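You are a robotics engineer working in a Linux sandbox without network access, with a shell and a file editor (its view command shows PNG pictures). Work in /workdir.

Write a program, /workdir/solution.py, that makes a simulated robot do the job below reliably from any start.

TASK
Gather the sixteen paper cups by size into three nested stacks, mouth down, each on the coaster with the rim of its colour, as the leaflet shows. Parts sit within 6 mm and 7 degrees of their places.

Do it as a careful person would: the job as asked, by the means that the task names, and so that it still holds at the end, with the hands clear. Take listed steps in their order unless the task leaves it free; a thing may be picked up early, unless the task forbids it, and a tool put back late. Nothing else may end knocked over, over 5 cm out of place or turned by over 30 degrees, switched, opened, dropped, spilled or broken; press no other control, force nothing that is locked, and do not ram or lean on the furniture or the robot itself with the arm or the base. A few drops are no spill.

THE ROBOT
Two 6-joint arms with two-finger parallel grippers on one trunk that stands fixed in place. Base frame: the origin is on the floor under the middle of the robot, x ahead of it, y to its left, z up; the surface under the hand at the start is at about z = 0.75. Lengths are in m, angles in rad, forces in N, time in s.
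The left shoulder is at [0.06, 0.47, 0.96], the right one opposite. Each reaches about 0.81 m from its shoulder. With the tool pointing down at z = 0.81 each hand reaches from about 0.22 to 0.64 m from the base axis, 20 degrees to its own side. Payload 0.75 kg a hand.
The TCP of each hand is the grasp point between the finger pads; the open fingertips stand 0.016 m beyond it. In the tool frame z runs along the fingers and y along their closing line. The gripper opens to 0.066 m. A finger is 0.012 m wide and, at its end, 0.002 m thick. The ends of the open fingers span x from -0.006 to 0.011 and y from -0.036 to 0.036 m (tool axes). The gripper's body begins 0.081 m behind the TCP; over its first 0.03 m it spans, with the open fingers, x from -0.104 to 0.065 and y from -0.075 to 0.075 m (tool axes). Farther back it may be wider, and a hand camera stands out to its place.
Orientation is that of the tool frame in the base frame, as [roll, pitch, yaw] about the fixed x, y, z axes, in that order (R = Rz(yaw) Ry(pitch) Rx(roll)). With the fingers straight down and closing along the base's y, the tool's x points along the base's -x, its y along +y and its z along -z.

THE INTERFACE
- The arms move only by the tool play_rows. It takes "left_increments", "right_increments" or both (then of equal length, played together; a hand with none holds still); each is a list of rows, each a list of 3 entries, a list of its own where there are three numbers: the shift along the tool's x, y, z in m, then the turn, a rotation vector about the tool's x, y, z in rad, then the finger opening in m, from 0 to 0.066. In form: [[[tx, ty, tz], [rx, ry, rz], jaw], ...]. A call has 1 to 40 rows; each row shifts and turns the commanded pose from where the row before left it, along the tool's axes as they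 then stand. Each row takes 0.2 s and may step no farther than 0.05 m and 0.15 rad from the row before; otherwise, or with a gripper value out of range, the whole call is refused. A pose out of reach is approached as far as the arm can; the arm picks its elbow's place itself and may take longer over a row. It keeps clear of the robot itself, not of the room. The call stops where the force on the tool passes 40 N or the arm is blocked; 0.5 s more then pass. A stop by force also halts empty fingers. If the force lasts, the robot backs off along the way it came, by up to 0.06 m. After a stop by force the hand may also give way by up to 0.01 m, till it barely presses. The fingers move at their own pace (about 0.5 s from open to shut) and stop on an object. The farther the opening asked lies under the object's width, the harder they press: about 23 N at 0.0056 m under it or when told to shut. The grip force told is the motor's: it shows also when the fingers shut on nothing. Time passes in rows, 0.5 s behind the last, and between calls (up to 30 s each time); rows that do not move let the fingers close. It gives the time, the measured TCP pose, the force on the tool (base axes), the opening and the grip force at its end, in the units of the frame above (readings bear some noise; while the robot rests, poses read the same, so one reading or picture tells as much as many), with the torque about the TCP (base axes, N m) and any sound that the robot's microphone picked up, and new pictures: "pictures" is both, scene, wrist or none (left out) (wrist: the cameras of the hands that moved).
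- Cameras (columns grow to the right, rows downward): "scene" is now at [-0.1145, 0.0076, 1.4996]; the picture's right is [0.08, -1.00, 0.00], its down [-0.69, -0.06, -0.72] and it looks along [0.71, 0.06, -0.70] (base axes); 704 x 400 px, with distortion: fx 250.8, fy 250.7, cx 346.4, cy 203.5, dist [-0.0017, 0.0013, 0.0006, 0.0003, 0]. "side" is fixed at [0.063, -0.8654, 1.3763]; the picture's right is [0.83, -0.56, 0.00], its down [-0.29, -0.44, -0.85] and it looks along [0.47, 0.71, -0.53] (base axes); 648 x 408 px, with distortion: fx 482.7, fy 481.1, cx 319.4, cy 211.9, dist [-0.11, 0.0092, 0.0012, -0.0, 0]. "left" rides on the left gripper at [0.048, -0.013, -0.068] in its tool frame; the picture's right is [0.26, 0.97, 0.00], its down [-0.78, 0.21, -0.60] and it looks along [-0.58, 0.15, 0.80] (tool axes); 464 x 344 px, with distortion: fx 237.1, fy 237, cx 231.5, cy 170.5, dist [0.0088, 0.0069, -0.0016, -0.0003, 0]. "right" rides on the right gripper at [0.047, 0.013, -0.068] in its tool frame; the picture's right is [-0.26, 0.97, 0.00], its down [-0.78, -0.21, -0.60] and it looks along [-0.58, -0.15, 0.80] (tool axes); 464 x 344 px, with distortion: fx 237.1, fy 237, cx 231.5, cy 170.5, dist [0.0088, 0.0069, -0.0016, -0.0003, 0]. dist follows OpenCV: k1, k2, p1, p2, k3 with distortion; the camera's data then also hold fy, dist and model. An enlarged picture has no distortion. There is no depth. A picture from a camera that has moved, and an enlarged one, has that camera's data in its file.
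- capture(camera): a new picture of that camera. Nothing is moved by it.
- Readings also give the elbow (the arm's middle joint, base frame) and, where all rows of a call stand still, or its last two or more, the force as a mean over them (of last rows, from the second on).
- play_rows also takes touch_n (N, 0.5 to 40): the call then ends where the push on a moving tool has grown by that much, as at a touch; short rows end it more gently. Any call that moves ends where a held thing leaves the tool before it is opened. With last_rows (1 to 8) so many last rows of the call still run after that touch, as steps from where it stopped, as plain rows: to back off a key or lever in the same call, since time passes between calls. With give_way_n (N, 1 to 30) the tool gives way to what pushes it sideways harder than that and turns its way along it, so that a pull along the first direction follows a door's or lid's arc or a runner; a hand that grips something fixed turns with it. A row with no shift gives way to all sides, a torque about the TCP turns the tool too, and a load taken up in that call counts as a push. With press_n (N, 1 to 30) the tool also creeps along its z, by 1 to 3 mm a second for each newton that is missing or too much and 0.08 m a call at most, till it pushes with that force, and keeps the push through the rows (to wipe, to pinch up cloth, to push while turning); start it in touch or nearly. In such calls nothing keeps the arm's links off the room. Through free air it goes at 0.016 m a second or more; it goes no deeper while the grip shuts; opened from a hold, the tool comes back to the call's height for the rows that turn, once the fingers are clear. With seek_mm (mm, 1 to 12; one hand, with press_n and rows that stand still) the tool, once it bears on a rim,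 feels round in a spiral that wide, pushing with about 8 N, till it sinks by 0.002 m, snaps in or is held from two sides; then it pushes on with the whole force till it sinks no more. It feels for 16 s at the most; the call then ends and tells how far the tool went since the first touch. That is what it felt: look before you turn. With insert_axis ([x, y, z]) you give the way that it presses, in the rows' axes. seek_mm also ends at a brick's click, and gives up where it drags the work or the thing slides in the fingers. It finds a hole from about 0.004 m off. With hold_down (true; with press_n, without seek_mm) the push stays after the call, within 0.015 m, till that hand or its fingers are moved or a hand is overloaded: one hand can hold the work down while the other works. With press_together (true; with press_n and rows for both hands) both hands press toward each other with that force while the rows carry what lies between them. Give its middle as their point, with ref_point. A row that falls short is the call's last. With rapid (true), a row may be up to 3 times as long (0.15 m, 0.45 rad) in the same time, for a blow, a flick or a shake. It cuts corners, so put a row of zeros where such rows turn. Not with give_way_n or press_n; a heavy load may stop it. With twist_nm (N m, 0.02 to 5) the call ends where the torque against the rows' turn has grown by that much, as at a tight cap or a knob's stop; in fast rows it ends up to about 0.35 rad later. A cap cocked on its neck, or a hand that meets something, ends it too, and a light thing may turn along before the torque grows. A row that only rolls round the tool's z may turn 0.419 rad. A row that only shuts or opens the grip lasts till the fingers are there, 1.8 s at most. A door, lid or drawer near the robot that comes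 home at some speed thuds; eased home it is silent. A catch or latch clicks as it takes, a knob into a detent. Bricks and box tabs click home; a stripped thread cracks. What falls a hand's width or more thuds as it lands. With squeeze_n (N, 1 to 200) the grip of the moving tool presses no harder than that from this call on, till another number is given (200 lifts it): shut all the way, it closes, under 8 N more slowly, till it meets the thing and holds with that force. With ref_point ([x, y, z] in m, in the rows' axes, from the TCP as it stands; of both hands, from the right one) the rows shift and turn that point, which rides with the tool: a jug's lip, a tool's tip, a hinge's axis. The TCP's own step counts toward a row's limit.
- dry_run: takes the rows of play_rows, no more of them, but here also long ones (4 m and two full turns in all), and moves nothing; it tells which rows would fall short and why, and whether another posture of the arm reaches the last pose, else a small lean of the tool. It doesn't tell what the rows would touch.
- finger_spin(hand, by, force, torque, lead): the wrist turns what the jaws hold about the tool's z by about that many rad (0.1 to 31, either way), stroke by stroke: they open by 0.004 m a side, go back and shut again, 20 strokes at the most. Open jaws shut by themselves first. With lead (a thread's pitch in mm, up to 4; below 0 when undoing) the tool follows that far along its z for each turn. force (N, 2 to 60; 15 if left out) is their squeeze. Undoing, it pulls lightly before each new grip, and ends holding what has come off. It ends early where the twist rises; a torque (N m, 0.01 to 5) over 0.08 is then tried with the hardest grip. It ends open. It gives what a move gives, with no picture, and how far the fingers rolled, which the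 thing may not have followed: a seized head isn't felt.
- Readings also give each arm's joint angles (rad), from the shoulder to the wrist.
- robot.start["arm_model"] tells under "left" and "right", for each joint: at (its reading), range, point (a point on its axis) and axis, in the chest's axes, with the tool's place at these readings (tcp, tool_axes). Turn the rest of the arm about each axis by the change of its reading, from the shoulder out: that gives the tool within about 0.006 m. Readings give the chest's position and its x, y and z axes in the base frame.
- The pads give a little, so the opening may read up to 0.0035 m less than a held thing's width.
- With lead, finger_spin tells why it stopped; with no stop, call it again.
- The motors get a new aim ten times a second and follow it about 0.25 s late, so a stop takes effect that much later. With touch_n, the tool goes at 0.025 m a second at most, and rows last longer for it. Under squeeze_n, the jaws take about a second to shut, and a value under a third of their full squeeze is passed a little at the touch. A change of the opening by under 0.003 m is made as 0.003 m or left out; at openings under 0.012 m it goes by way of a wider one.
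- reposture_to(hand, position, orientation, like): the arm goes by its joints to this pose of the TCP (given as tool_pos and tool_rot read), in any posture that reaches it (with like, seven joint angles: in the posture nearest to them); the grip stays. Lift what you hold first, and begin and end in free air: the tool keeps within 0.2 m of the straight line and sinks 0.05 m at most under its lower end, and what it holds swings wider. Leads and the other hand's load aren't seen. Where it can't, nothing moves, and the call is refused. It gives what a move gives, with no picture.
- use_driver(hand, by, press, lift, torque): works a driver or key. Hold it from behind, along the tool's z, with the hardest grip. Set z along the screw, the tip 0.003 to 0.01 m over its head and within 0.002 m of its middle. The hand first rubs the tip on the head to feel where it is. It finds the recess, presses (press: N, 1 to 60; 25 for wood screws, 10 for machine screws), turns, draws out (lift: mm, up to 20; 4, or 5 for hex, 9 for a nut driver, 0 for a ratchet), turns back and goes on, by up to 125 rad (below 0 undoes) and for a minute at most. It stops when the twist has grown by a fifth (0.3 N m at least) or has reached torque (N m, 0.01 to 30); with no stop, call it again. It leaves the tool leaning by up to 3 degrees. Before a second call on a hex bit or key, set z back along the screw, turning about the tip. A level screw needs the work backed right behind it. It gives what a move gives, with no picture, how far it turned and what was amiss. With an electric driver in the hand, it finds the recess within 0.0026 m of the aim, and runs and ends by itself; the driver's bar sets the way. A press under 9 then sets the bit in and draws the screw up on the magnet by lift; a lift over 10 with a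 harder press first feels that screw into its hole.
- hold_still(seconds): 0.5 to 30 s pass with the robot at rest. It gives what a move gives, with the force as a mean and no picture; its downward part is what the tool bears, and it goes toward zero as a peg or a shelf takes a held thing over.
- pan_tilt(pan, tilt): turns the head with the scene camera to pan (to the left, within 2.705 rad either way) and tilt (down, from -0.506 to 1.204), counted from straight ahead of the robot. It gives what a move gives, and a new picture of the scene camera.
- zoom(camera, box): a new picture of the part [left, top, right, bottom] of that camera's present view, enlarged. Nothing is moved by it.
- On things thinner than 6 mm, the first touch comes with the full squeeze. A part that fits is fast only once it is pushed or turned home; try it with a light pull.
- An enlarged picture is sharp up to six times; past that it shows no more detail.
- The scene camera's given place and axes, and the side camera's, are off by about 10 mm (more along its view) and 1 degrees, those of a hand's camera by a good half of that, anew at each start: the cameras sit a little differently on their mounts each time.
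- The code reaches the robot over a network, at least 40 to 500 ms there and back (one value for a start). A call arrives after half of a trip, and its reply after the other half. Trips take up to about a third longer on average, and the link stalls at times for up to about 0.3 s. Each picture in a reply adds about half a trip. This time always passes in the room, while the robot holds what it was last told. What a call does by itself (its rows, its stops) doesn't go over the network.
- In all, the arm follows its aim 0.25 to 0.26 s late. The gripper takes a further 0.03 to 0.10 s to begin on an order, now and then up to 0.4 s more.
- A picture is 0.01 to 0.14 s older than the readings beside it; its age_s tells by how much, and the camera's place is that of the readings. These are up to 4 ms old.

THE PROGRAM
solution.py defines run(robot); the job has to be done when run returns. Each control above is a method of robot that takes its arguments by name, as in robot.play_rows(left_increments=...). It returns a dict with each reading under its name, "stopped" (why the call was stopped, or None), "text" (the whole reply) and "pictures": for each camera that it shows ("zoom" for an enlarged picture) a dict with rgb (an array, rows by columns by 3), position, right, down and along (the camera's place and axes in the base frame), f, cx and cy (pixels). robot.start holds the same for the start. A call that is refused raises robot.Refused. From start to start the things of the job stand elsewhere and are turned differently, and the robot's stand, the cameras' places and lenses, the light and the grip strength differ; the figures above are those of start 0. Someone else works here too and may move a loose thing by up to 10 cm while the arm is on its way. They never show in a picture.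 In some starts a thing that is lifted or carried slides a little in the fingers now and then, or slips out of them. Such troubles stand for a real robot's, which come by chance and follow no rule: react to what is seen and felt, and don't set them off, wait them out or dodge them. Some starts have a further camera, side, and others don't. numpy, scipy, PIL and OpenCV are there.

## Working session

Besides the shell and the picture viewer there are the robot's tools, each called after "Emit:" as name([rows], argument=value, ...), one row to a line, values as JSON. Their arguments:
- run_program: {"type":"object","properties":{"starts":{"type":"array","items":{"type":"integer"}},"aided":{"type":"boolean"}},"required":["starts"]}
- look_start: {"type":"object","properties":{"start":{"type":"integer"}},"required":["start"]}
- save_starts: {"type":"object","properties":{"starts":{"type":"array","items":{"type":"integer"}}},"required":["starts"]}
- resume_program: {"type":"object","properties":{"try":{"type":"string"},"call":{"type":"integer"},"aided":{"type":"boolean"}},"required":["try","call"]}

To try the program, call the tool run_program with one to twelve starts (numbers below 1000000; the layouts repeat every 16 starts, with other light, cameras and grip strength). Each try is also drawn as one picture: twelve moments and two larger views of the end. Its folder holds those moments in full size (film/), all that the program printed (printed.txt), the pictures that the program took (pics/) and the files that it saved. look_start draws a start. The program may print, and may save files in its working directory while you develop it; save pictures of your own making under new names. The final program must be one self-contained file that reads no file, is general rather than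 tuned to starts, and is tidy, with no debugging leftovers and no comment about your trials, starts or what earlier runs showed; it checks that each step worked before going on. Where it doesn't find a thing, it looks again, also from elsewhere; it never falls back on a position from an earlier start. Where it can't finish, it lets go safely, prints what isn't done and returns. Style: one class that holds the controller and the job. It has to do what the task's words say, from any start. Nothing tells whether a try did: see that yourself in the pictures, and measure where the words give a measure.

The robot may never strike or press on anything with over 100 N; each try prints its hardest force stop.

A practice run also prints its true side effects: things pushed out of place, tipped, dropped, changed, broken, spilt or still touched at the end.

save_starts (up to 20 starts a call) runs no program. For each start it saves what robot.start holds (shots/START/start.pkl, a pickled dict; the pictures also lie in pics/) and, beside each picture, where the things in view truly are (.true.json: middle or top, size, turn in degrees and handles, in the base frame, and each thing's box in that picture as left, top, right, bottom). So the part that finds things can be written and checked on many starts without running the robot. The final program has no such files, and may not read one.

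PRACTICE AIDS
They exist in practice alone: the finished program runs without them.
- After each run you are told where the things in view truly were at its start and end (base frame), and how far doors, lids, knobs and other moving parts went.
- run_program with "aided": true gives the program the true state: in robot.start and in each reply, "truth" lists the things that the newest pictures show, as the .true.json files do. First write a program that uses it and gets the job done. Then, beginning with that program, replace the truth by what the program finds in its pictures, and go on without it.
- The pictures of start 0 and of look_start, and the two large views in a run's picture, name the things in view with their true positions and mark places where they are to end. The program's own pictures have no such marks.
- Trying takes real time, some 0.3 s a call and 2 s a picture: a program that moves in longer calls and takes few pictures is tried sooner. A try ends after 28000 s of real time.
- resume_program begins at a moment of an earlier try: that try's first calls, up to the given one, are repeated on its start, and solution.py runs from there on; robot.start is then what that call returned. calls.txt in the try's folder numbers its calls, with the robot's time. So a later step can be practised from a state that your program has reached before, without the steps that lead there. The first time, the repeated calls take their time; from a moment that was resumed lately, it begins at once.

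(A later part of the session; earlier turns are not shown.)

```bash
cd /workdir && ls -la . src dev && wc -l src/*.py && cat src/00_head.py src/05_init.py
```

```text
.:
total 96
drwxr-xr-x  8 agent agent  4096 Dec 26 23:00 .
drwxr-xr-x 22 root  root   4096 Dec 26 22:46 ..
drwxr-xr-x  2 agent agent  4096 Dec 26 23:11 dev
drwxr-xr-x  2 agent agent  4096 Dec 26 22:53 pics
drwxr-xr-x 18 agent agent  4096 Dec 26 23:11 runs
drwxr-xr-x 18 agent agent  4096 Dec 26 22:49 shots
-rw-r--r--  1 agent agent 61908 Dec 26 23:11 solution.py
drwxr-xr-x  2 agent agent  4096 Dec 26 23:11 src
drwxr-xr-x  3 agent agent  4096 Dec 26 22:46 start0

dev:
total 632
drwxr-xr-x 2 agent agent   4096 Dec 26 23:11 .
drwxr-xr-x 8 agent agent   4096 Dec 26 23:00 ..
-rw-r--r-- 1 agent agent    704 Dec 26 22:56 a2.py
-rw-r--r-- 1 agent agent   1227 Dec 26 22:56 a3.py
-rw-r--r-- 1 agent agent   1603 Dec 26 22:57 a4.py
-rw-r--r-- 1 agent agent    692 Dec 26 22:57 a5.py
-rw-r--r-- 1 agent agent   3914 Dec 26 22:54 base.py
-rw-r--r-- 1 agent agent  35164 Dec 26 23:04 cups0.pkl
-rw-r--r-- 1 agent agent   1425 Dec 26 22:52 e1.py
-rw-r--r-- 1 agent agent   1525 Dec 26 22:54 e2.py
-rw-r--r-- 1 agent agent    795 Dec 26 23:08 e3.py
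-rw-r--r-- 1 agent agent    863 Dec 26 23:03 lib.py
-rw-r--r-- 1 agent agent    620 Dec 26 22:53 mont.py
-rw-r--r-- 1 agent agent    535 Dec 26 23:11 rec.py
-rw-r--r-- 1 agent agent   1206 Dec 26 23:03 t1.py
-rw-r--r-- 1 agent agent   2715 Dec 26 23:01 t2.py
-rw-r--r-- 1 agent agent    630 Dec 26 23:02 t3.py
-rw-r--r-- 1 agent agent   1183 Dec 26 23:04 t4.py
-rw-r--r-- 1 agent agent   2360 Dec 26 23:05 t5.py
-rw-r--r-- 1 agent agent   2601 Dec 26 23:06 t6.py
-rw-r--r-- 1 agent agent   2533 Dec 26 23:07 t7.py
-rw-r--r-- 1 agent agent   1015 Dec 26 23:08 t8.py
-rw-r--r-- 1 agent agent 518730 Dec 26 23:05 wrist0.pkl
-rw-r--r-- 1 agent agent    313 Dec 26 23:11 x1.py

src:
total 80
drwxr-xr-x 2 agent agent  4096 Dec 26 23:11 .
drwxr-xr-x 8 agent agent  4096 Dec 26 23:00 ..
-rw-r--r-- 1 agent agent  5840 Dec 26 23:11 00_head.py
-rw-r--r-- 1 agent agent   747 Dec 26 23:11 05_init.py
-rw-r--r-- 1 agent agent 11113 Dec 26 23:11 10_pictures.py
-rw-r--r-- 1 agent agent 16175 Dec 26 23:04 20_find.py
-rw-r--r-- 1 agent agent 11164 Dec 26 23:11 30_arm.py
-rw-r--r-- 1 agent agent  7205 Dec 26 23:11 40_room.py
-rw-r--r-- 1 agent agent  8816 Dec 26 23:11 50_survey.py
  147 src/00_head.py
   18 src/05_init.py
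  195 src/10_pictures.py
  277 src/20_find.py
  195 src/30_arm.py
  118 src/40_room.py
  152 src/50_survey.py
 1102 total
"""Gathers sixteen paper cups by size into three nested stacks on their coasters."""
from types import SimpleNamespace as Data

import cv2
import numpy as np
from scipy import ndimage
from scipy.spatial.transform import Rotation

UP = np.array([0.0, 0.0, 1.0])
TABLE = 0.75

# Cups: radius of the closed end, radius of the wall at the mouth, height, radius of the
# rolled lip's middle line and of its roll, and the rise of each cup that is nested on.
CUPS = {
    "white": Data(count=6, end=0.0281, wall=0.0367, height=0.0912, lip=0.038, roll=0.0015, rise=0.006),
    "brown": Data(count=5, end=0.0251, wall=0.0324, height=0.0772, lip=0.0341, roll=0.0015, rise=0.006),
    "teal": Data(count=5, end=0.0226, wall=0.0276, height=0.0588, lip=0.0297, roll=0.0015, rise=0.006),
}
WHITE_EDGE, ANY_EDGE = "rim", "any"

# The tray: half its length and width, its thickness, the height of the coasters' rims and of
# their cork, and for each coaster its place along the tray and the radii of its rim.
TRAY = Data(length=0.15, width=0.053, top=0.007, rim=0.012, cork=0.009)
COASTERS = {
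    "white": Data(along=0.095, inner=0.042, outer=0.046),
    "brown": Data(along=-0.005, inner=0.038, outer=0.042),
    "teal": Data(along=-0.1, inner=0.034, outer=0.038),
}

# The hand as balls (x, y, z, radius) in the tool frame; a finger's y counts from its inner face.
OPEN = 0.066
FINGER = np.array([[0, 0.002, 0.013, 0.003], [0, 0.004, 0.004, 0.005]]
                  + [[side * x, y, z, r] for side in (-1, 1) for x, y, z, r in (
                      (0.005, 0.007, -0.008, 0.006), (0.01, 0.011, -0.022, 0.008), (0.015, 0.015, -0.037, 0.01),
                      (0.017, 0.017, -0.052, 0.012), (0.01, 0.017, -0.068, 0.012))])
PALM = np.array([[x, y, -0.091, 0.019] for x in (-0.02, 0.01) for y in (-0.062, -0.03, 0, 0.03, 0.062)]
                + [[0.052, y, -0.077, 0.017] for y in (-0.011, 0.011)]
                + [[-0.087, 0, -0.118, 0.034], [-0.05, 0, -0.125, 0.022], [-0.01, 0, -0.125, 0.033],
                   [0, 0, -0.16, 0.033], [0, 0, -0.2, 0.04]])

# What is not known of an arm, as spreads: where it stands (shift, turn), how its camera sits
# (shift, turn), and for each joint its offset, its give under load and its play.
ARM_DOUBT = np.array([0.02, 0.02, 0.01, 0.005, 0.005, 0.02] + [0.005] * 3 + [0.008] * 3
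                     + [0.015] * 3 + [0.035] * 3 + [1e-5, 0.01, 0.01, 0.004, 0.004, 1e-5] + [0.0007] * 6)
ARM_USUAL = np.r_[np.zeros(21), 0.004, 0.004, 0, np.full(6, -0.001)]


class Trouble(Exception):
    """A step did not go as planned."""


def turn(vector):
    """Rotation matrix of a rotation vector."""
    return Rotation.from_rotvec(vector).as_matrix()


def turn_of(matrix):
    """Rotation vector of a rotation matrix."""
    return Rotation.from_matrix(matrix).as_rotvec()


def about(axis, angle):
    """Rotation matrices about a coordinate axis (0, 1 or 2), for one angle or many."""
    angle = np.asarray(angle, float)
    i, j = (axis + 1) % 3, (axis + 2) % 3
    matrix = np.zeros(angle.shape + (3, 3))
    matrix[..., axis, axis] = 1
    matrix[..., i, i] = matrix[..., j, j] = np.cos(angle)
    matrix[..., j, i] = np.sin(angle)
    matrix[..., i, j] = -np.sin(angle)
    return matrix


def frame(rotation, position):
    """4 x 4 poses from rotations and positions."""
    pose = np.zeros(np.broadcast_shapes(np.shape(rotation)[:-2], np.shape(position)[:-1]) + (4, 4))
    pose[..., :3, :3], pose[..., :3, 3], pose[..., 3, 3] = rotation, position, 1
    return pose


def nudge(step):
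    """Pose of a small shift (first three numbers) and turn (last three)."""
    return frame(turn(step[3:6]), step[:3])


def carry(pose, points):
    """Points taken from a pose's own frame to the outer one."""
    return points @ np.swapaxes(pose[..., :3, :3], -1, -2) + (pose[..., None, :3, 3] if pose.ndim > 2 else pose[:3, 3])


def moved(pose, shift):
    """Poses shifted in the outer frame."""
    pose = pose.copy()
    pose[..., :3, 3] += shift
    return pose


def gap(pose, other):
    """The shift and the turn, in the outer frame, from one pose to another."""
    return np.concatenate([other[..., :3, 3] - pose[..., :3, 3],
                           turn_of(other[..., :3, :3] @ np.swapaxes(pose[..., :3, :3], -1, -2))], -1)


def dot(a, b):
    return np.einsum("...i,...i->...", a, b)


def length(a):
    return np.sqrt(dot(a, a))


def unit(a):
    return a / np.maximum(length(a), 1e-12)[..., None]


def ramp(x, low, high):
    """0 at low, 1 at high, straight between."""
    return np.clip((x - low) / (high - low), 0, 1)


def fit(residuals, start, prior, rounds=3):
    """Least squares with a Gaussian prior around zero; gives the values and their covariance."""
    x, prior = np.array(start, float), np.asarray(prior, float)
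    for _ in range(rounds):
        r = residuals(x)
        jacobian = np.stack([residuals(x + step) - r for step in np.eye(len(x)) * 1e-6], 1) / 1e-6
        spread = np.linalg.inv(jacobian.T @ jacobian + np.diag(prior ** -2))
        x -= spread @ (jacobian.T @ r + x / prior ** 2)
    return x, spread


def twist(points, slope, pivot):
    """How errors with the given slopes change with a shift and a turn about the pivot."""
    return np.c_[slope, np.cross(points - pivot, slope)]


def robust_step(jacobian, error, weight, scale, so_far, prior):
    """The step that best cancels the errors, with outliers discounted, and its covariance."""
    step, stiffness = np.zeros(len(so_far)), np.asarray(prior, float) ** -2
    for width in (2 * scale, scale, scale):
        trust = weight / (1 + ((error + jacobian @ step) / width) ** 2)
        spread = np.linalg.inv(jacobian.T @ (jacobian * trust[:, None]) + np.diag(stiffness))
        step = -spread @ (jacobian.T @ (trust * error) + stiffness * so_far)
    return step, spread


class CupStacker:
    """Finds the cups, learns how the arms truly move, and nests the cups one by one."""

    def __init__(self, robot):
        self.robot, self.reply = robot, robot.start
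        self.balance = {}
        self.head = self.tray = self.clutter = None
        self.loose, self.stacks = [], {kind: [] for kind in CUPS}
        self.arms = [self.new_arm(hand) for hand in ("left", "right")]

    def prepare(self):
        for arm in self.arms:
            self.anchor(arm)
            self.follow(arm, [self.raised(arm, arm.joints, TABLE + 0.33), arm.rest], 0.2)
        wide = self.first_survey()
        self.map_clutter([wide])
        views = [view for arm in self.arms for view in self.calibrate(arm)]
        self.map_clutter([wide] + views)
```

```bash
cd /workdir && cat src/10_pictures.py src/20_find.py
```

```text
    # ---------------------------------------------------------------- pictures

    def develop(self, name, picture):
        """A picture with its camera and with maps of how much each pixel is of each colour."""
        rgb = cv2.GaussianBlur(picture["rgb"].astype(np.float32), (0, 0), 0.7)
        if name not in self.balance:
            self.balance[name] = self.table_balance(rgb)
        rgb *= self.balance[name]
        red, green, blue = np.moveaxis(np.log(rgb + 8), 2, 0)
        warm, yellow = red - green, green - blue
        bright = rgb.max(2)
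        lit = ramp(bright, 35, 55)
        colour = {
            "white": ramp(yellow + 0.3 * warm, 0.23, 0.15) * ramp(warm, -0.3, -0.15) * ramp(bright, 45, 70),
            "brown": ramp(warm, 0.13, 0.2) * ramp(yellow, 0.15, 0.27) * lit,
            "teal": ramp(warm, -0.2, -0.4) * ramp(bright, 20, 35),
            "table": ramp(yellow, 0.15, 0.21) * ramp(yellow, 0.6, 0.5) * ramp(abs(warm - 0.07), 0.12, 0.07) * lit,
        }
        colour["dark"] = ramp(bright, 62, 48) * (1 - colour["teal"]) * ramp(warm + yellow, 0.6, 0.45)
        for kind in CUPS:
            colour["not " + kind] = np.maximum(colour["table"], 0.7 * (1 - colour[kind]))
        axes = np.array([picture["right"], picture["down"], picture["along"]], float).T
        pose = frame(Rotation.from_matrix(axes).as_matrix(), np.array(picture["position"], float))
        return Data(name=name, rgb=rgb, colour=colour, pose=pose, told=pose,
                    f=np.array([picture["f"], picture.get("fy", picture["f"])], float),
                    centre=np.array([picture["cx"], picture["cy"]], float),
                    dist=np.array(picture.get("dist", np.zeros(5)), float),
                    size=np.array(rgb.shape[1::-1]))

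    @staticmethod
    def table_balance(rgb):
        """Gains that take a camera's colour cast out, from the beige of the table top."""
        logs = np.log(rgb.reshape(-1, 3) + 8)
        warm, yellow = logs[:, 0] - logs[:, 1], logs[:, 1] - logs[:, 2]
        table = (yellow > 0.16) & (yellow < 0.5) & (abs(warm - 0.08) < 0.16) & (logs[:, 1] > 4.3)
        if table.sum() < 500:
            return np.ones(3, np.float32)
        cast = np.exp([0.08 - np.median(warm[table]), 0, np.median(yellow[table]) - 0.28])
        return cast.astype(np.float32)

    @staticmethod
    def project(view, points, pose=None):
        """Pixels of points; those behind the camera land far outside."""
        pose = view.pose if pose is None else pose
        local = (points - pose[:3, 3]) @ pose[:3, :3]
        flat = np.clip(local[..., :2] / np.maximum(local[..., 2:], 1e-4), -3, 3)
        if view.dist.any():
            k1, k2, p1, p2 = view.dist[:4]
            x, y, r2 = flat[..., 0], flat[..., 1], np.minimum(dot(flat, flat), 2)
            skew = np.stack([2 * p1 * x * y + p2 * (r2 + 2 * x * x), p1 * (r2 + 2 * y * y) + 2 * p2 * x * y], -1)
            flat = flat * (1 + k1 * r2 + k2 * r2 * r2)[..., None] + skew
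        return flat * view.f + view.centre

    @staticmethod
    def sample(image, pixels):
        """Values of an image between its pixels; zero outside."""
        flat = pixels.reshape(-1, 2).astype(np.float32)
        grid = np.concatenate([flat, np.zeros((-len(flat) % 512, 2), np.float32)]).reshape(-1, 512, 2)
        values = cv2.remap(image, grid, None, cv2.INTER_LINEAR)
        return values.reshape((-1,) + image.shape[2:])[:len(flat)].reshape(pixels.shape[:-1] + image.shape[2:])

    @staticmethod
    def inside(view, pixels, margin=2):
        return ((pixels >= margin) & (pixels <= view.size - 1 - margin)).all(-1)

    # ---------------------------------------------------------------- the shape of a cup

    @staticmethod
    def facing(size, end, axis, eye):
        """Two radial directions of cups, the first towards the eye, and half the angle of wall in sight."""
        sight = eye - end
        along = dot(sight, axis)
        radial = sight - along[..., None] * axis + 1e-7
        slope = (size.wall - size.end) / size.height
        half = np.arccos(np.clip((size.end + slope * along) / length(radial), -1, 1))
        first = unit(radial)
        return first, np.cross(axis, first), half, along

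    @staticmethod
    def hidden(points, eye, cup, margin):
        """Which points a cup, grown by the margin, hides from the eye."""
        size = CUPS[cup.kind]
        slope = (size.wall - size.end) / size.height
        start, way = points - cup.end, eye - points
        s0, ds = dot(start, cup.axis), dot(way, cup.axis)
        ds = np.where(abs(ds) < 1e-9, 1e-9, ds)
        ends = np.stack([(-margin - s0) / ds, (size.height + margin - s0) / ds])
        low, high = np.maximum(ends.min(0), 0), np.minimum(ends.max(0), 1)
        r0, dr = size.end + margin + slope * s0, slope * ds
        a = dot(way, way) - ds * ds - dr * dr
        b = dot(start, way) - s0 * ds - r0 * dr
        c = dot(start, start) - s0 * s0 - r0 * r0
        t = np.stack([low, high, np.clip(-b / np.where(abs(a) < 1e-12, 1e-12, a), low, high)])
        return (low < high) & ((a * t * t + 2 * b * t + c).min(0) < 0)

    def outline(self, cup, eye, count=40):
        """Points on the edges of a cup that the eye sees, their outward directions and the colour within."""
        size = CUPS[cup.kind]
        first, second, half, along = self.facing(size, cup.end, cup.axis, eye)
        angle = (np.arange(count) + 0.5) * 2 * np.pi / count - np.pi
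        radial = np.outer(np.cos(angle), first) + np.outer(np.sin(angle), second)
        tangent = np.cross(cup.axis, radial)
        parts = []

        def across(points, tangents, outward):
            normal = unit(np.cross(tangents, points - eye))
            return normal * np.sign(dot(normal, outward))[:, None]

        points = cup.end + size.end * radial
        if along < -0.004:
            parts.append((points, across(points, tangent, radial), WHITE_EDGE if cup.axis[2] < -0.7 else ANY_EDGE))
        else:
            seen = abs(angle) < half - 0.15
            parts.append((points[seen], across(points, tangent, -cup.axis)[seen], cup.kind))
        points = cup.end + (size.height - size.roll) * cup.axis + size.lip * radial
        normal = across(points, tangent, radial)
        points = points + size.roll * normal
        seen = ~self.hidden(points, eye, cup, -0.0002)
        parts.append((points[seen], normal[seen], WHITE_EDGE))
        if 0.25 < half < np.pi - 0.25:
            share = np.linspace(0.08, 0.88, count // 3)[:, None]
            for side in (-1, 1):
                radial = np.cos(half) * first + side * np.sin(half) * second
                way = size.height * cup.axis + (size.wall - size.end) * radial
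                points = cup.end + size.end * radial + share * way
                parts.append((points, across(points, way, radial), cup.kind))
        return self.joined(parts)

    @staticmethod
    def joined(parts):
        return Data(points=np.concatenate([part[0] for part in parts]),
                    normals=np.concatenate([part[1] for part in parts]),
                    colours=np.concatenate([np.full(len(part[0]), part[2], "U5") for part in parts]))

    def in_sight(self, view, points, others):
        """Which points lie in the picture, behind neither another cup nor a dark part of the robot."""
        pixels = self.project(view, points)
        seen = self.inside(view, pixels, 3)
        if not hasattr(view, "covered"):
            dark = cv2.morphologyEx((view.colour["dark"] > 0.5).astype(np.uint8), cv2.MORPH_OPEN, np.ones((7, 7)))
            view.covered = cv2.dilate(dark, np.ones((7, 7))).astype(np.float32)
        seen &= self.sample(view.covered, pixels) < 0.5
        if seen.any():
            eye, middle = view.pose[:3, 3], points.mean(0)
            way = unit(middle - eye)
            reach = length(points - middle).max() + 0.065
            for other in others:
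                if other.kind != "tray" and length(np.cross(other.end + other.axis * CUPS[other.kind].height / 2 - eye, way)) < reach:
                    seen &= ~self.hidden(points, eye, other, 0.002)
        return seen

    # ---------------------------------------------------------------- edges

    def edge_strength(self, view, edge, reach):
        """For each outline point, how well each place along its normal looks like that edge."""
        pixels = self.project(view, edge.points)
        normals = unit(edge.normals @ view.pose[:3, :2])
        offsets = np.arange(-reach - 2, reach + 2.01, 0.5)
        line = pixels[:, None] + offsets[:, None] * normals[:, None]
        sideways = normals[:, None, ::-1] * [1, -1]
        rgb = sum(self.sample(view.rgb, line + step * sideways) for step in (-1.5, 0, 1.5)) / 3
        inner, outer = rgb[:, 2:-6], rgb[:, 6:-2]
        level = np.maximum(inner.max(2), outer.max(2))
        level = cv2.dilate(level, np.ones((1, 9))) + 20
        whiteness = np.minimum(rgb[..., 0], rgb[..., 2]) - 0.5 * np.maximum(rgb[..., 0], rgb[..., 1])
        strength = np.maximum(whiteness[:, 2:-6] - whiteness[:, 6:-2], 0) / level
        step = inner - outer
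        change = np.sqrt(0.1 * step.mean(2) ** 2 + 0.5 * (step[..., 0] - step[..., 1]) ** 2
                         + (step[..., 1] - step[..., 2]) ** 2) / level
        strength[edge.colours == ANY_EDGE] = change[edge.colours == ANY_EDGE]
        for colour in set(edge.colours) & set(CUPS):
            rows = edge.colours == colour
            strength[rows] = change[rows] * (0.2 + 0.8 * self.sample(view.colour[colour], line[rows, :-8]))
        return pixels, normals, offsets[4:-4], strength

    def match(self, view, edge, reach):
        """Finds the edge nearest to each outline point: its error in pixels, the error's slope, a weight."""
        pixels, normals, offsets, strength = self.edge_strength(view, edge, reach + 0.5)
        middle = strength[:, 1:-1]
        peaks = (middle >= strength[:, :-2]) & (middle > strength[:, 2:])
        worth = peaks * middle / (middle + 0.08) * np.exp(-0.5 * (offsets[1:-1] / reach) ** 2)
        best, rows = worth.argmax(1) + 1, np.arange(len(pixels))
        before, peak, after = (strength[rows, best + i] for i in (-1, 0, 1))
        shift = offsets[best] + 0.25 * np.clip((after - before) / (2 * peak - before - after + 1e-9), -1, 1)
        moved = self.project(view, edge.points + 1e-5 * np.eye(3)[:, None])
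        return Data(points=edge.points, error=-shift, slope=dot(moved - pixels, normals).T / 1e-5,
                    weight=(worth.max(1) > 0) * ramp(peak, 0.012, 0.04))

    def visible(self, view, thing, others=(), count=40):
        """The part of a cup's or the tray's outline that a view shows, and which share of the whole that is."""
        eye = view.pose[:3, 3]
        edge = self.tray_outline(thing, eye, others) if thing.kind == "tray" else self.outline(thing, eye, count)
        seen = self.in_sight(view, edge.points, [other for other in others if other is not thing])
        return Data(points=edge.points[seen], normals=edge.normals[seen], colours=edge.colours[seen],
                    share=seen.mean())

    # ---------------------------------------------------------------- finding cups

    @staticmethod
    def resting(kind, state, place, yaw=0.0, floor=TABLE):
        """Closed end and axis (towards the mouth) of cups whose middle is over the given places."""
        size = CUPS[kind]
        place, yaw = np.asarray(place, float), np.asarray(yaw, float)
        if state == "side":
            lean = np.arctan((size.lip - size.end) / (size.height - size.roll)) + size.roll / size.height
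            axis = np.stack([np.cos(yaw) * np.cos(lean), np.sin(yaw) * np.cos(lean), np.sin(lean) + 0 * yaw], -1)
            height = size.end * np.cos(lean)
        else:
            axis = UP * (1 if state == "up" else -1) + 0 * yaw[..., None]
            height = 0 if state == "up" else size.height
        flat = place - axis[..., :2] * size.height / 2
        return np.concatenate([flat, np.full(flat.shape[:-1] + (1,), floor + height)], -1), axis

    def new_cup(self, kind, state, place, yaw=0.0, floor=TABLE):
        end, axis = self.resting(kind, state, place, yaw, floor)
        return Data(kind=kind, state=state, place=np.array(place, float), yaw=float(yaw), floor=floor,
                    end=end, axis=axis, score=0.0)

    def probes(self, kind, end, axis, eye):
        """Points on the walls of cups, on the ends in sight and just around them, and how much each tells."""
        size = CUPS[kind]
        first, second, half, along = self.facing(size, end, axis, eye)

        def ring(angle, height, radius):
            return (end[:, None] + height[..., None] * axis[:, None] + radius[..., None]
                    * (np.cos(angle)[..., None] * first[:, None] + np.sin(angle)[..., None] * second[:, None]))

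        def radius(share):
            return size.end + share * (size.wall - size.end)

        share, across = (grid.ravel() for grid in np.meshgrid([0.1, 0.35, 0.6, 0.82], [-0.7, -0.3, 0, 0.3, 0.7]))
        wall = ring(across * half[:, None], share * size.height, radius(share))
        mouth = (along > size.height / 2)[:, None]
        disc = ring(np.arange(8) * np.pi / 4, mouth * size.height, 0.75 * radius(mouth))
        share, side = (grid.ravel() for grid in np.meshgrid([0.1, 0.45, 0.8], [-1, 1]))
        arc = np.linspace(-0.8, 0.8, 5)
        near, far = arc * half[:, None], np.pi + arc * (np.pi - half[:, None])
        halo = np.concatenate([
            ring(side * half[:, None], share * size.height, radius(share) + 0.006),
            ring(np.where(mouth, near, far), np.full(5, -0.004), np.full(5, size.end + 0.005)),
            ring(np.where(mouth, far, near), np.full(5, size.height + 0.003), np.full(5, size.lip + 0.006))], 1)
        disc_weight = ramp(abs(along - size.height / 2) / length(eye - end), 0.1, 0.3) * ramp(abs(axis[:, 2]), -0.1, 1)
        return ((kind, wall, ramp(half, 0.2, 0.7)), ("white", disc, 0.7 * disc_weight), ("not " + kind, halo, 0.85))

    def colour_score(self, view, kind, end, axis, others=None):
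        """How well cups match the colours: their own on the wall, white at the ends, neither around them."""
        score = 1.0
        for colour, points, weight in self.probes(kind, end, axis, view.pose[:3, 3]):
            values = self.sample(view.colour[colour], self.project(view, points))
            if others is None:
                mean = values.mean(1)
            else:
                seen = self.in_sight(view, points[0], others)
                mean = (values[:, seen].sum(1) + 0.6) / (seen.sum() + 1)
            score = score * (1 - weight * (1 - mean))
        return score

    def aim(self, view, cups, doubt):
        """Turns a view by up to about doubt (rad), so that the cups' colours come to lie where they are seen."""
        eye, groups = view.pose[:3, 3], {}
        for cup in cups:
            for colour, points, weight in self.probes(cup.kind, cup.end[None], cup.axis[None], eye):
                points = points[0][self.inside(view, self.project(view, points[0]), -30)]
                for other in cups:
                    if other is not cup:
                        points = points[~self.hidden(points, eye, other, 0.002)]
                groups.setdefault(colour, []).append(np.c_[points, np.full(len(points), np.mean(weight))])
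        groups = {colour: np.concatenate(parts) for colour, parts in groups.items()}
        if sum(map(len, groups.values())) < 20:
            return
        maps = {colour: cv2.blur((view.colour[colour] - 0.5) * (1 - view.colour["dark"]), (5, 5)) for colour in groups}
        for span, steps in ((doubt, 11), (doubt / 4, 7)):
            ticks = np.linspace(-span, span, steps)
            tries = np.stack(np.meshgrid(ticks, ticks, ticks[1::2]), -1).reshape(-1, 3)
            turns = turn(tries)
            score = -3 * dot(tries, tries) / doubt ** 2
            for colour, points in groups.items():
                if len(points):
                    local = (points[:, :3] - eye) @ view.pose[:3, :3] @ turns
                    score += self.sample(maps[colour], self.project(view, local, np.eye(4))) @ points[:, 3]
            view.pose = view.pose @ frame(turns[score.argmax()], np.zeros(3))

    def shifted(self, thing, step):
        """A cup or the tray, moved along x, y and z and turned about the vertical."""
        moved = Data(**vars(thing))
        moved.place, moved.yaw, moved.floor = thing.place + step[:2], thing.yaw + step[3], thing.floor + step[2]
        if thing.kind != "tray":
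            moved.end, moved.axis = self.resting(thing.kind, thing.state, moved.place, moved.yaw, moved.floor)
        return moved

    def settle(self, views, thing, others=(), reaches=(6, 4, 2.5, 2), lift=1e-5):
        """A cup or the tray, resting as it does, moved to where its outline lies on the edges in the views."""
        others = [other for other in others if other is not thing]
        total, prior = np.zeros(4), [0.02, 0.02, lift, 0.4 if thing.state == "side" else 1e-5]
        for reach in reaches:
            edges = [(view, self.visible(view, thing, others)) for view in views]
            found = [self.match(view, edge, reach) for view, edge in edges if len(edge.points) > 5]
            if not found:
                break
            points, error, slope, weight = (np.concatenate([getattr(part, key) for part in found])
                                            for key in ("points", "error", "slope", "weight"))
            jacobian = twist(points, slope, np.r_[thing.place, 0])[:, [0, 1, 2, 5]]
            step, _ = robust_step(jacobian, error, weight, 0.3 * reach, total, prior)
            thing, total = self.shifted(thing, step), total + step
        return thing

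    def adjust(self, views, things, camera_prior, thing_priors, reaches):
        """Moves views (all together) and things until the outlines fit; gives the things and the views' spread."""
        pivot = np.r_[np.mean([thing.place for thing in things], 0), TABLE]
        if views[0].name != "scene":
            pivot = views[0].pose[:3, 3]
        prior = np.concatenate([camera_prior] + [[loose, loose, 1e-5, 15 * loose if thing.state == "side" else 1e-5]
                                                 for thing, loose in zip(things, thing_priors)])
        total, spread = np.zeros(len(prior)), np.diag(prior ** 2)
        for reach in reaches:
            rows, errors, weights = [], [], []
            for view in views:
                for i, thing in enumerate(things):
                    edge = self.visible(view, thing, things)
                    if len(edge.points) > 5:
                        found = self.match(view, edge, reach)
                        row = np.zeros((len(found.error), len(prior)))
                        row[:, :6] = -twist(found.points, found.slope, pivot)
                        own = twist(found.points, found.slope, np.r_[thing.place, 0])
                        row[:, 6 + 4 * i:10 + 4 * i] = own[:, [0, 1, 2, 5]]
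                        rows.append(row)
                        errors.append(found.error)
                        weights.append(found.weight)
            if not rows:
                break
            step, spread = robust_step(np.concatenate(rows), np.concatenate(errors), np.concatenate(weights),
                                       0.3 * reach, total, prior)
            total += step
            for view in views:
                view.pose = frame(np.eye(3), pivot) @ nudge(step) @ frame(np.eye(3), -pivot) @ view.pose
            things = [self.shifted(thing, step[6 + 4 * i:10 + 4 * i]) for i, thing in enumerate(things)]
        return things, spread[:6, :6]

    def support(self, view, cup, others=()):
        """Share of the outline in sight that lies on an edge, and how much of the outline is in sight."""
        edge = self.visible(view, cup, others)
        if len(edge.points) < 8:
            return 0.0, 0.0
        found = self.match(view, edge, 2.5)
        scale = max(1.0, 0.0007 * view.f[0] / length(edge.points[0] - view.pose[:3, 3]))
        return float(np.mean(found.weight * ramp(abs(found.error), 1.6 * scale, 0.8 * scale))), edge.share

    def judge(self, view, cup, others=()):
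        """Scores a cup from 0 to 1 by its edges and colours."""
        others = [other for other in others if other is not cup]
        edges, cup.share = self.support(view, cup, others)
        colours = self.colour_score(view, cup.kind, cup.end[None], cup.axis[None], others)[0]
        cup.score = edges * np.sqrt(colours)
        return cup.score

    def candidates(self, view, kind, states, known, area):
        """Rough places of cups of one kind, best first."""
        (x0, x1), (y0, y1) = area
        grid = np.stack(np.meshgrid(np.arange(x0, x1, 0.005), np.arange(y0, y1, 0.005)), -1).reshape(-1, 2)
        middles = np.c_[grid, np.full(len(grid), TABLE + CUPS[kind].height * 0.42)]
        near = cv2.blur(view.colour[kind], (15, 15))
        grid = grid[self.sample(near, self.project(view, middles)) > (0.6 if kind == "white" else 0.12)]
        for cup in known:
            grid = grid[length(grid - cup.place) > 0.04]
        rough = []
        for state in states:
            places, yaws = grid, [0.0]
            if state == "side":
                places, yaws = grid[np.round((grid - [x0, y0]) / 0.005).sum(1) % 2 == 0], np.arange(24) * np.pi / 12
            if not len(places):
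                continue
            scores = np.array([self.colour_score(view, kind, *self.resting(kind, state, places, np.full(len(places), yaw)))
                               for yaw in yaws])
            for _ in range(14):
                turn_index, index = np.unravel_index(scores.argmax(), scores.shape)
                if scores[turn_index, index] < 0.36:
                    break
                cup = self.new_cup(kind, state, places[index], yaws[turn_index])
                cup.score = scores[turn_index, index]
                rough.append(cup)
                alike = np.cos(np.array(yaws) - cup.yaw) > 0.6
                scores[np.ix_(alike, length(places - cup.place) < 0.03)] = 0
        return sorted(rough, key=lambda cup: -cup.score)

    @staticmethod
    def clash(cup, other):
        """Whether two cups would take up the same room."""
        def balls(one):
            size, share = CUPS[one.kind], np.array([0.25, 0.5, 0.75])
            return one.end + np.outer(share * size.height, one.axis), size.end + share * (size.wall - size.end)

        (a, ra), (b, rb) = balls(cup), balls(other)
        return (length(a[:, None] - b) < 0.85 * (ra[:, None] + rb)).any()

    def detect(self, view, known, missing, states, area, least):
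        """Further cups in a view, beside the known ones; missing tells how many there may be of each kind."""
        found, missing = [], dict(missing)
        pool = [self.settle([view], cup, known) for kind in CUPS if missing[kind] > 0
                for cup in self.candidates(view, kind, states, known, area)]
        stale = pool
        while pool:
            for cup in stale:
                self.judge(view, cup, known + found)
            best = max(pool, key=lambda cup: cup.score * ramp(cup.share, 0.1, 0.5))
            if best.score * ramp(best.share, 0.1, 0.5) < least:
                break
            pool = [cup for cup in pool if cup is not best]
            if missing[best.kind] <= 0 or any(self.clash(best, cup) for cup in known + found):
                stale = []
                continue
            found.append(best)
            missing[best.kind] -= 1
            pool = [cup for cup in pool if not self.clash(cup, best)]
            stale = [cup for cup in pool if length(cup.place - best.place) < 0.16]
        return found

    # ---------------------------------------------------------------- the tray

    @staticmethod
    def coaster(tray, kind):
        """Place of a coaster's middle."""
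        return tray.place + COASTERS[kind].along * np.array([np.cos(tray.yaw), np.sin(tray.yaw)])

    def tray_outline(self, tray, eye, cups):
        """Edges of the board and of the free coasters' rims that stand out against what lies behind them."""
        pose = frame(about(2, tray.yaw), np.r_[tray.place, tray.floor])
        eye, parts = carry(np.linalg.inv(pose), eye), []

        def add(points, outward, colour):
            normal = unit(np.cross(np.cross(UP, outward), points - eye))
            normal *= np.sign(dot(normal, outward))[:, None]
            parts.append((carry(pose, points), normal @ pose[:3, :3].T, colour))

        half = np.array([TRAY.length, TRAY.width, 0])
        for outward in np.array([[1.0, 0, 0], [-1, 0, 0], [0, 1, 0], [0, -1, 0]]):
            run = np.cross(UP, outward) * half
            points = outward * half + np.outer(np.linspace(-0.9, 0.9, int(length(run) / 0.006)), run)
            points[:, 2] = 0 if dot(eye - outward * half, outward) > 0 else TRAY.top
            add(points, np.tile(outward, (len(points), 1)), "brown")
        angle = np.arange(48) * np.pi / 24
        radial = np.c_[np.cos(angle), np.sin(angle), 0 * angle]
        for kind, ring in COASTERS.items():
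            if any(length(cup.place - self.coaster(tray, kind)) < 0.03 for cup in cups if cup is not tray):
                continue
            for radius, side in ((ring.outer, 1), (ring.inner, -1)):
                points = [ring.along, 0, TRAY.rim] + radius * radial
                seen = dot(unit(eye - points), side * radial) < 0.1
                if seen.any() and (side > 0 or kind != "brown"):
                    add(points[seen], side * radial[seen], WHITE_EDGE if kind == "white" else kind)
        return self.joined(parts)

    def search_tray(self, view, area, yaws):
        """Rough place of the tray, from its colours as seen from above."""
        (x0, x1), (y0, y1) = area
        pitch, half = 0.003, 60
        x, y = np.meshgrid(np.arange(x0 - half * pitch, x1 + half * pitch, pitch),
                           np.arange(y0 - half * pitch, y1 + half * pitch, pitch), indexing="ij")
        pixels = self.project(view, np.stack([x, y, np.full_like(x, TABLE + TRAY.top)], -1))
        maps = np.stack([self.sample(view.colour[name], pixels) for name in ("brown", "table", "white", "teal")], -1)
        u, v = (np.mgrid[-half:half + 1, -half:half + 1] * pitch)
        best = (-np.inf, None, None)
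        for yaw in yaws:
            a, b = u * np.cos(yaw) + v * np.sin(yaw), v * np.cos(yaw) - u * np.sin(yaw)
            beyond = np.maximum(abs(a) - TRAY.length, abs(b) - TRAY.width)
            board, border = 1.0 * (beyond < 0), 1.0 * ((beyond > 0) & (beyond < 0.018))
            rings = [3.0 * (abs(np.hypot(a - COASTERS[kind].along, b) - COASTERS[kind].outer + 0.002) < 0.005)
                     for kind in ("white", "teal")]
            pattern = np.stack([board - 2 * border, 0.5 * border - board] + rings, -1).astype(np.float32)
            _, score, _, (column, row) = cv2.minMaxLoc(cv2.matchTemplate(maps, pattern, cv2.TM_CCORR))
            if score > best[0]:
                best = (score, np.array([x0 + row * pitch, y0 + column * pitch]), yaw)
        return Data(kind="tray", state="side", place=best[1], yaw=best[2], floor=TABLE, score=0.0)
```

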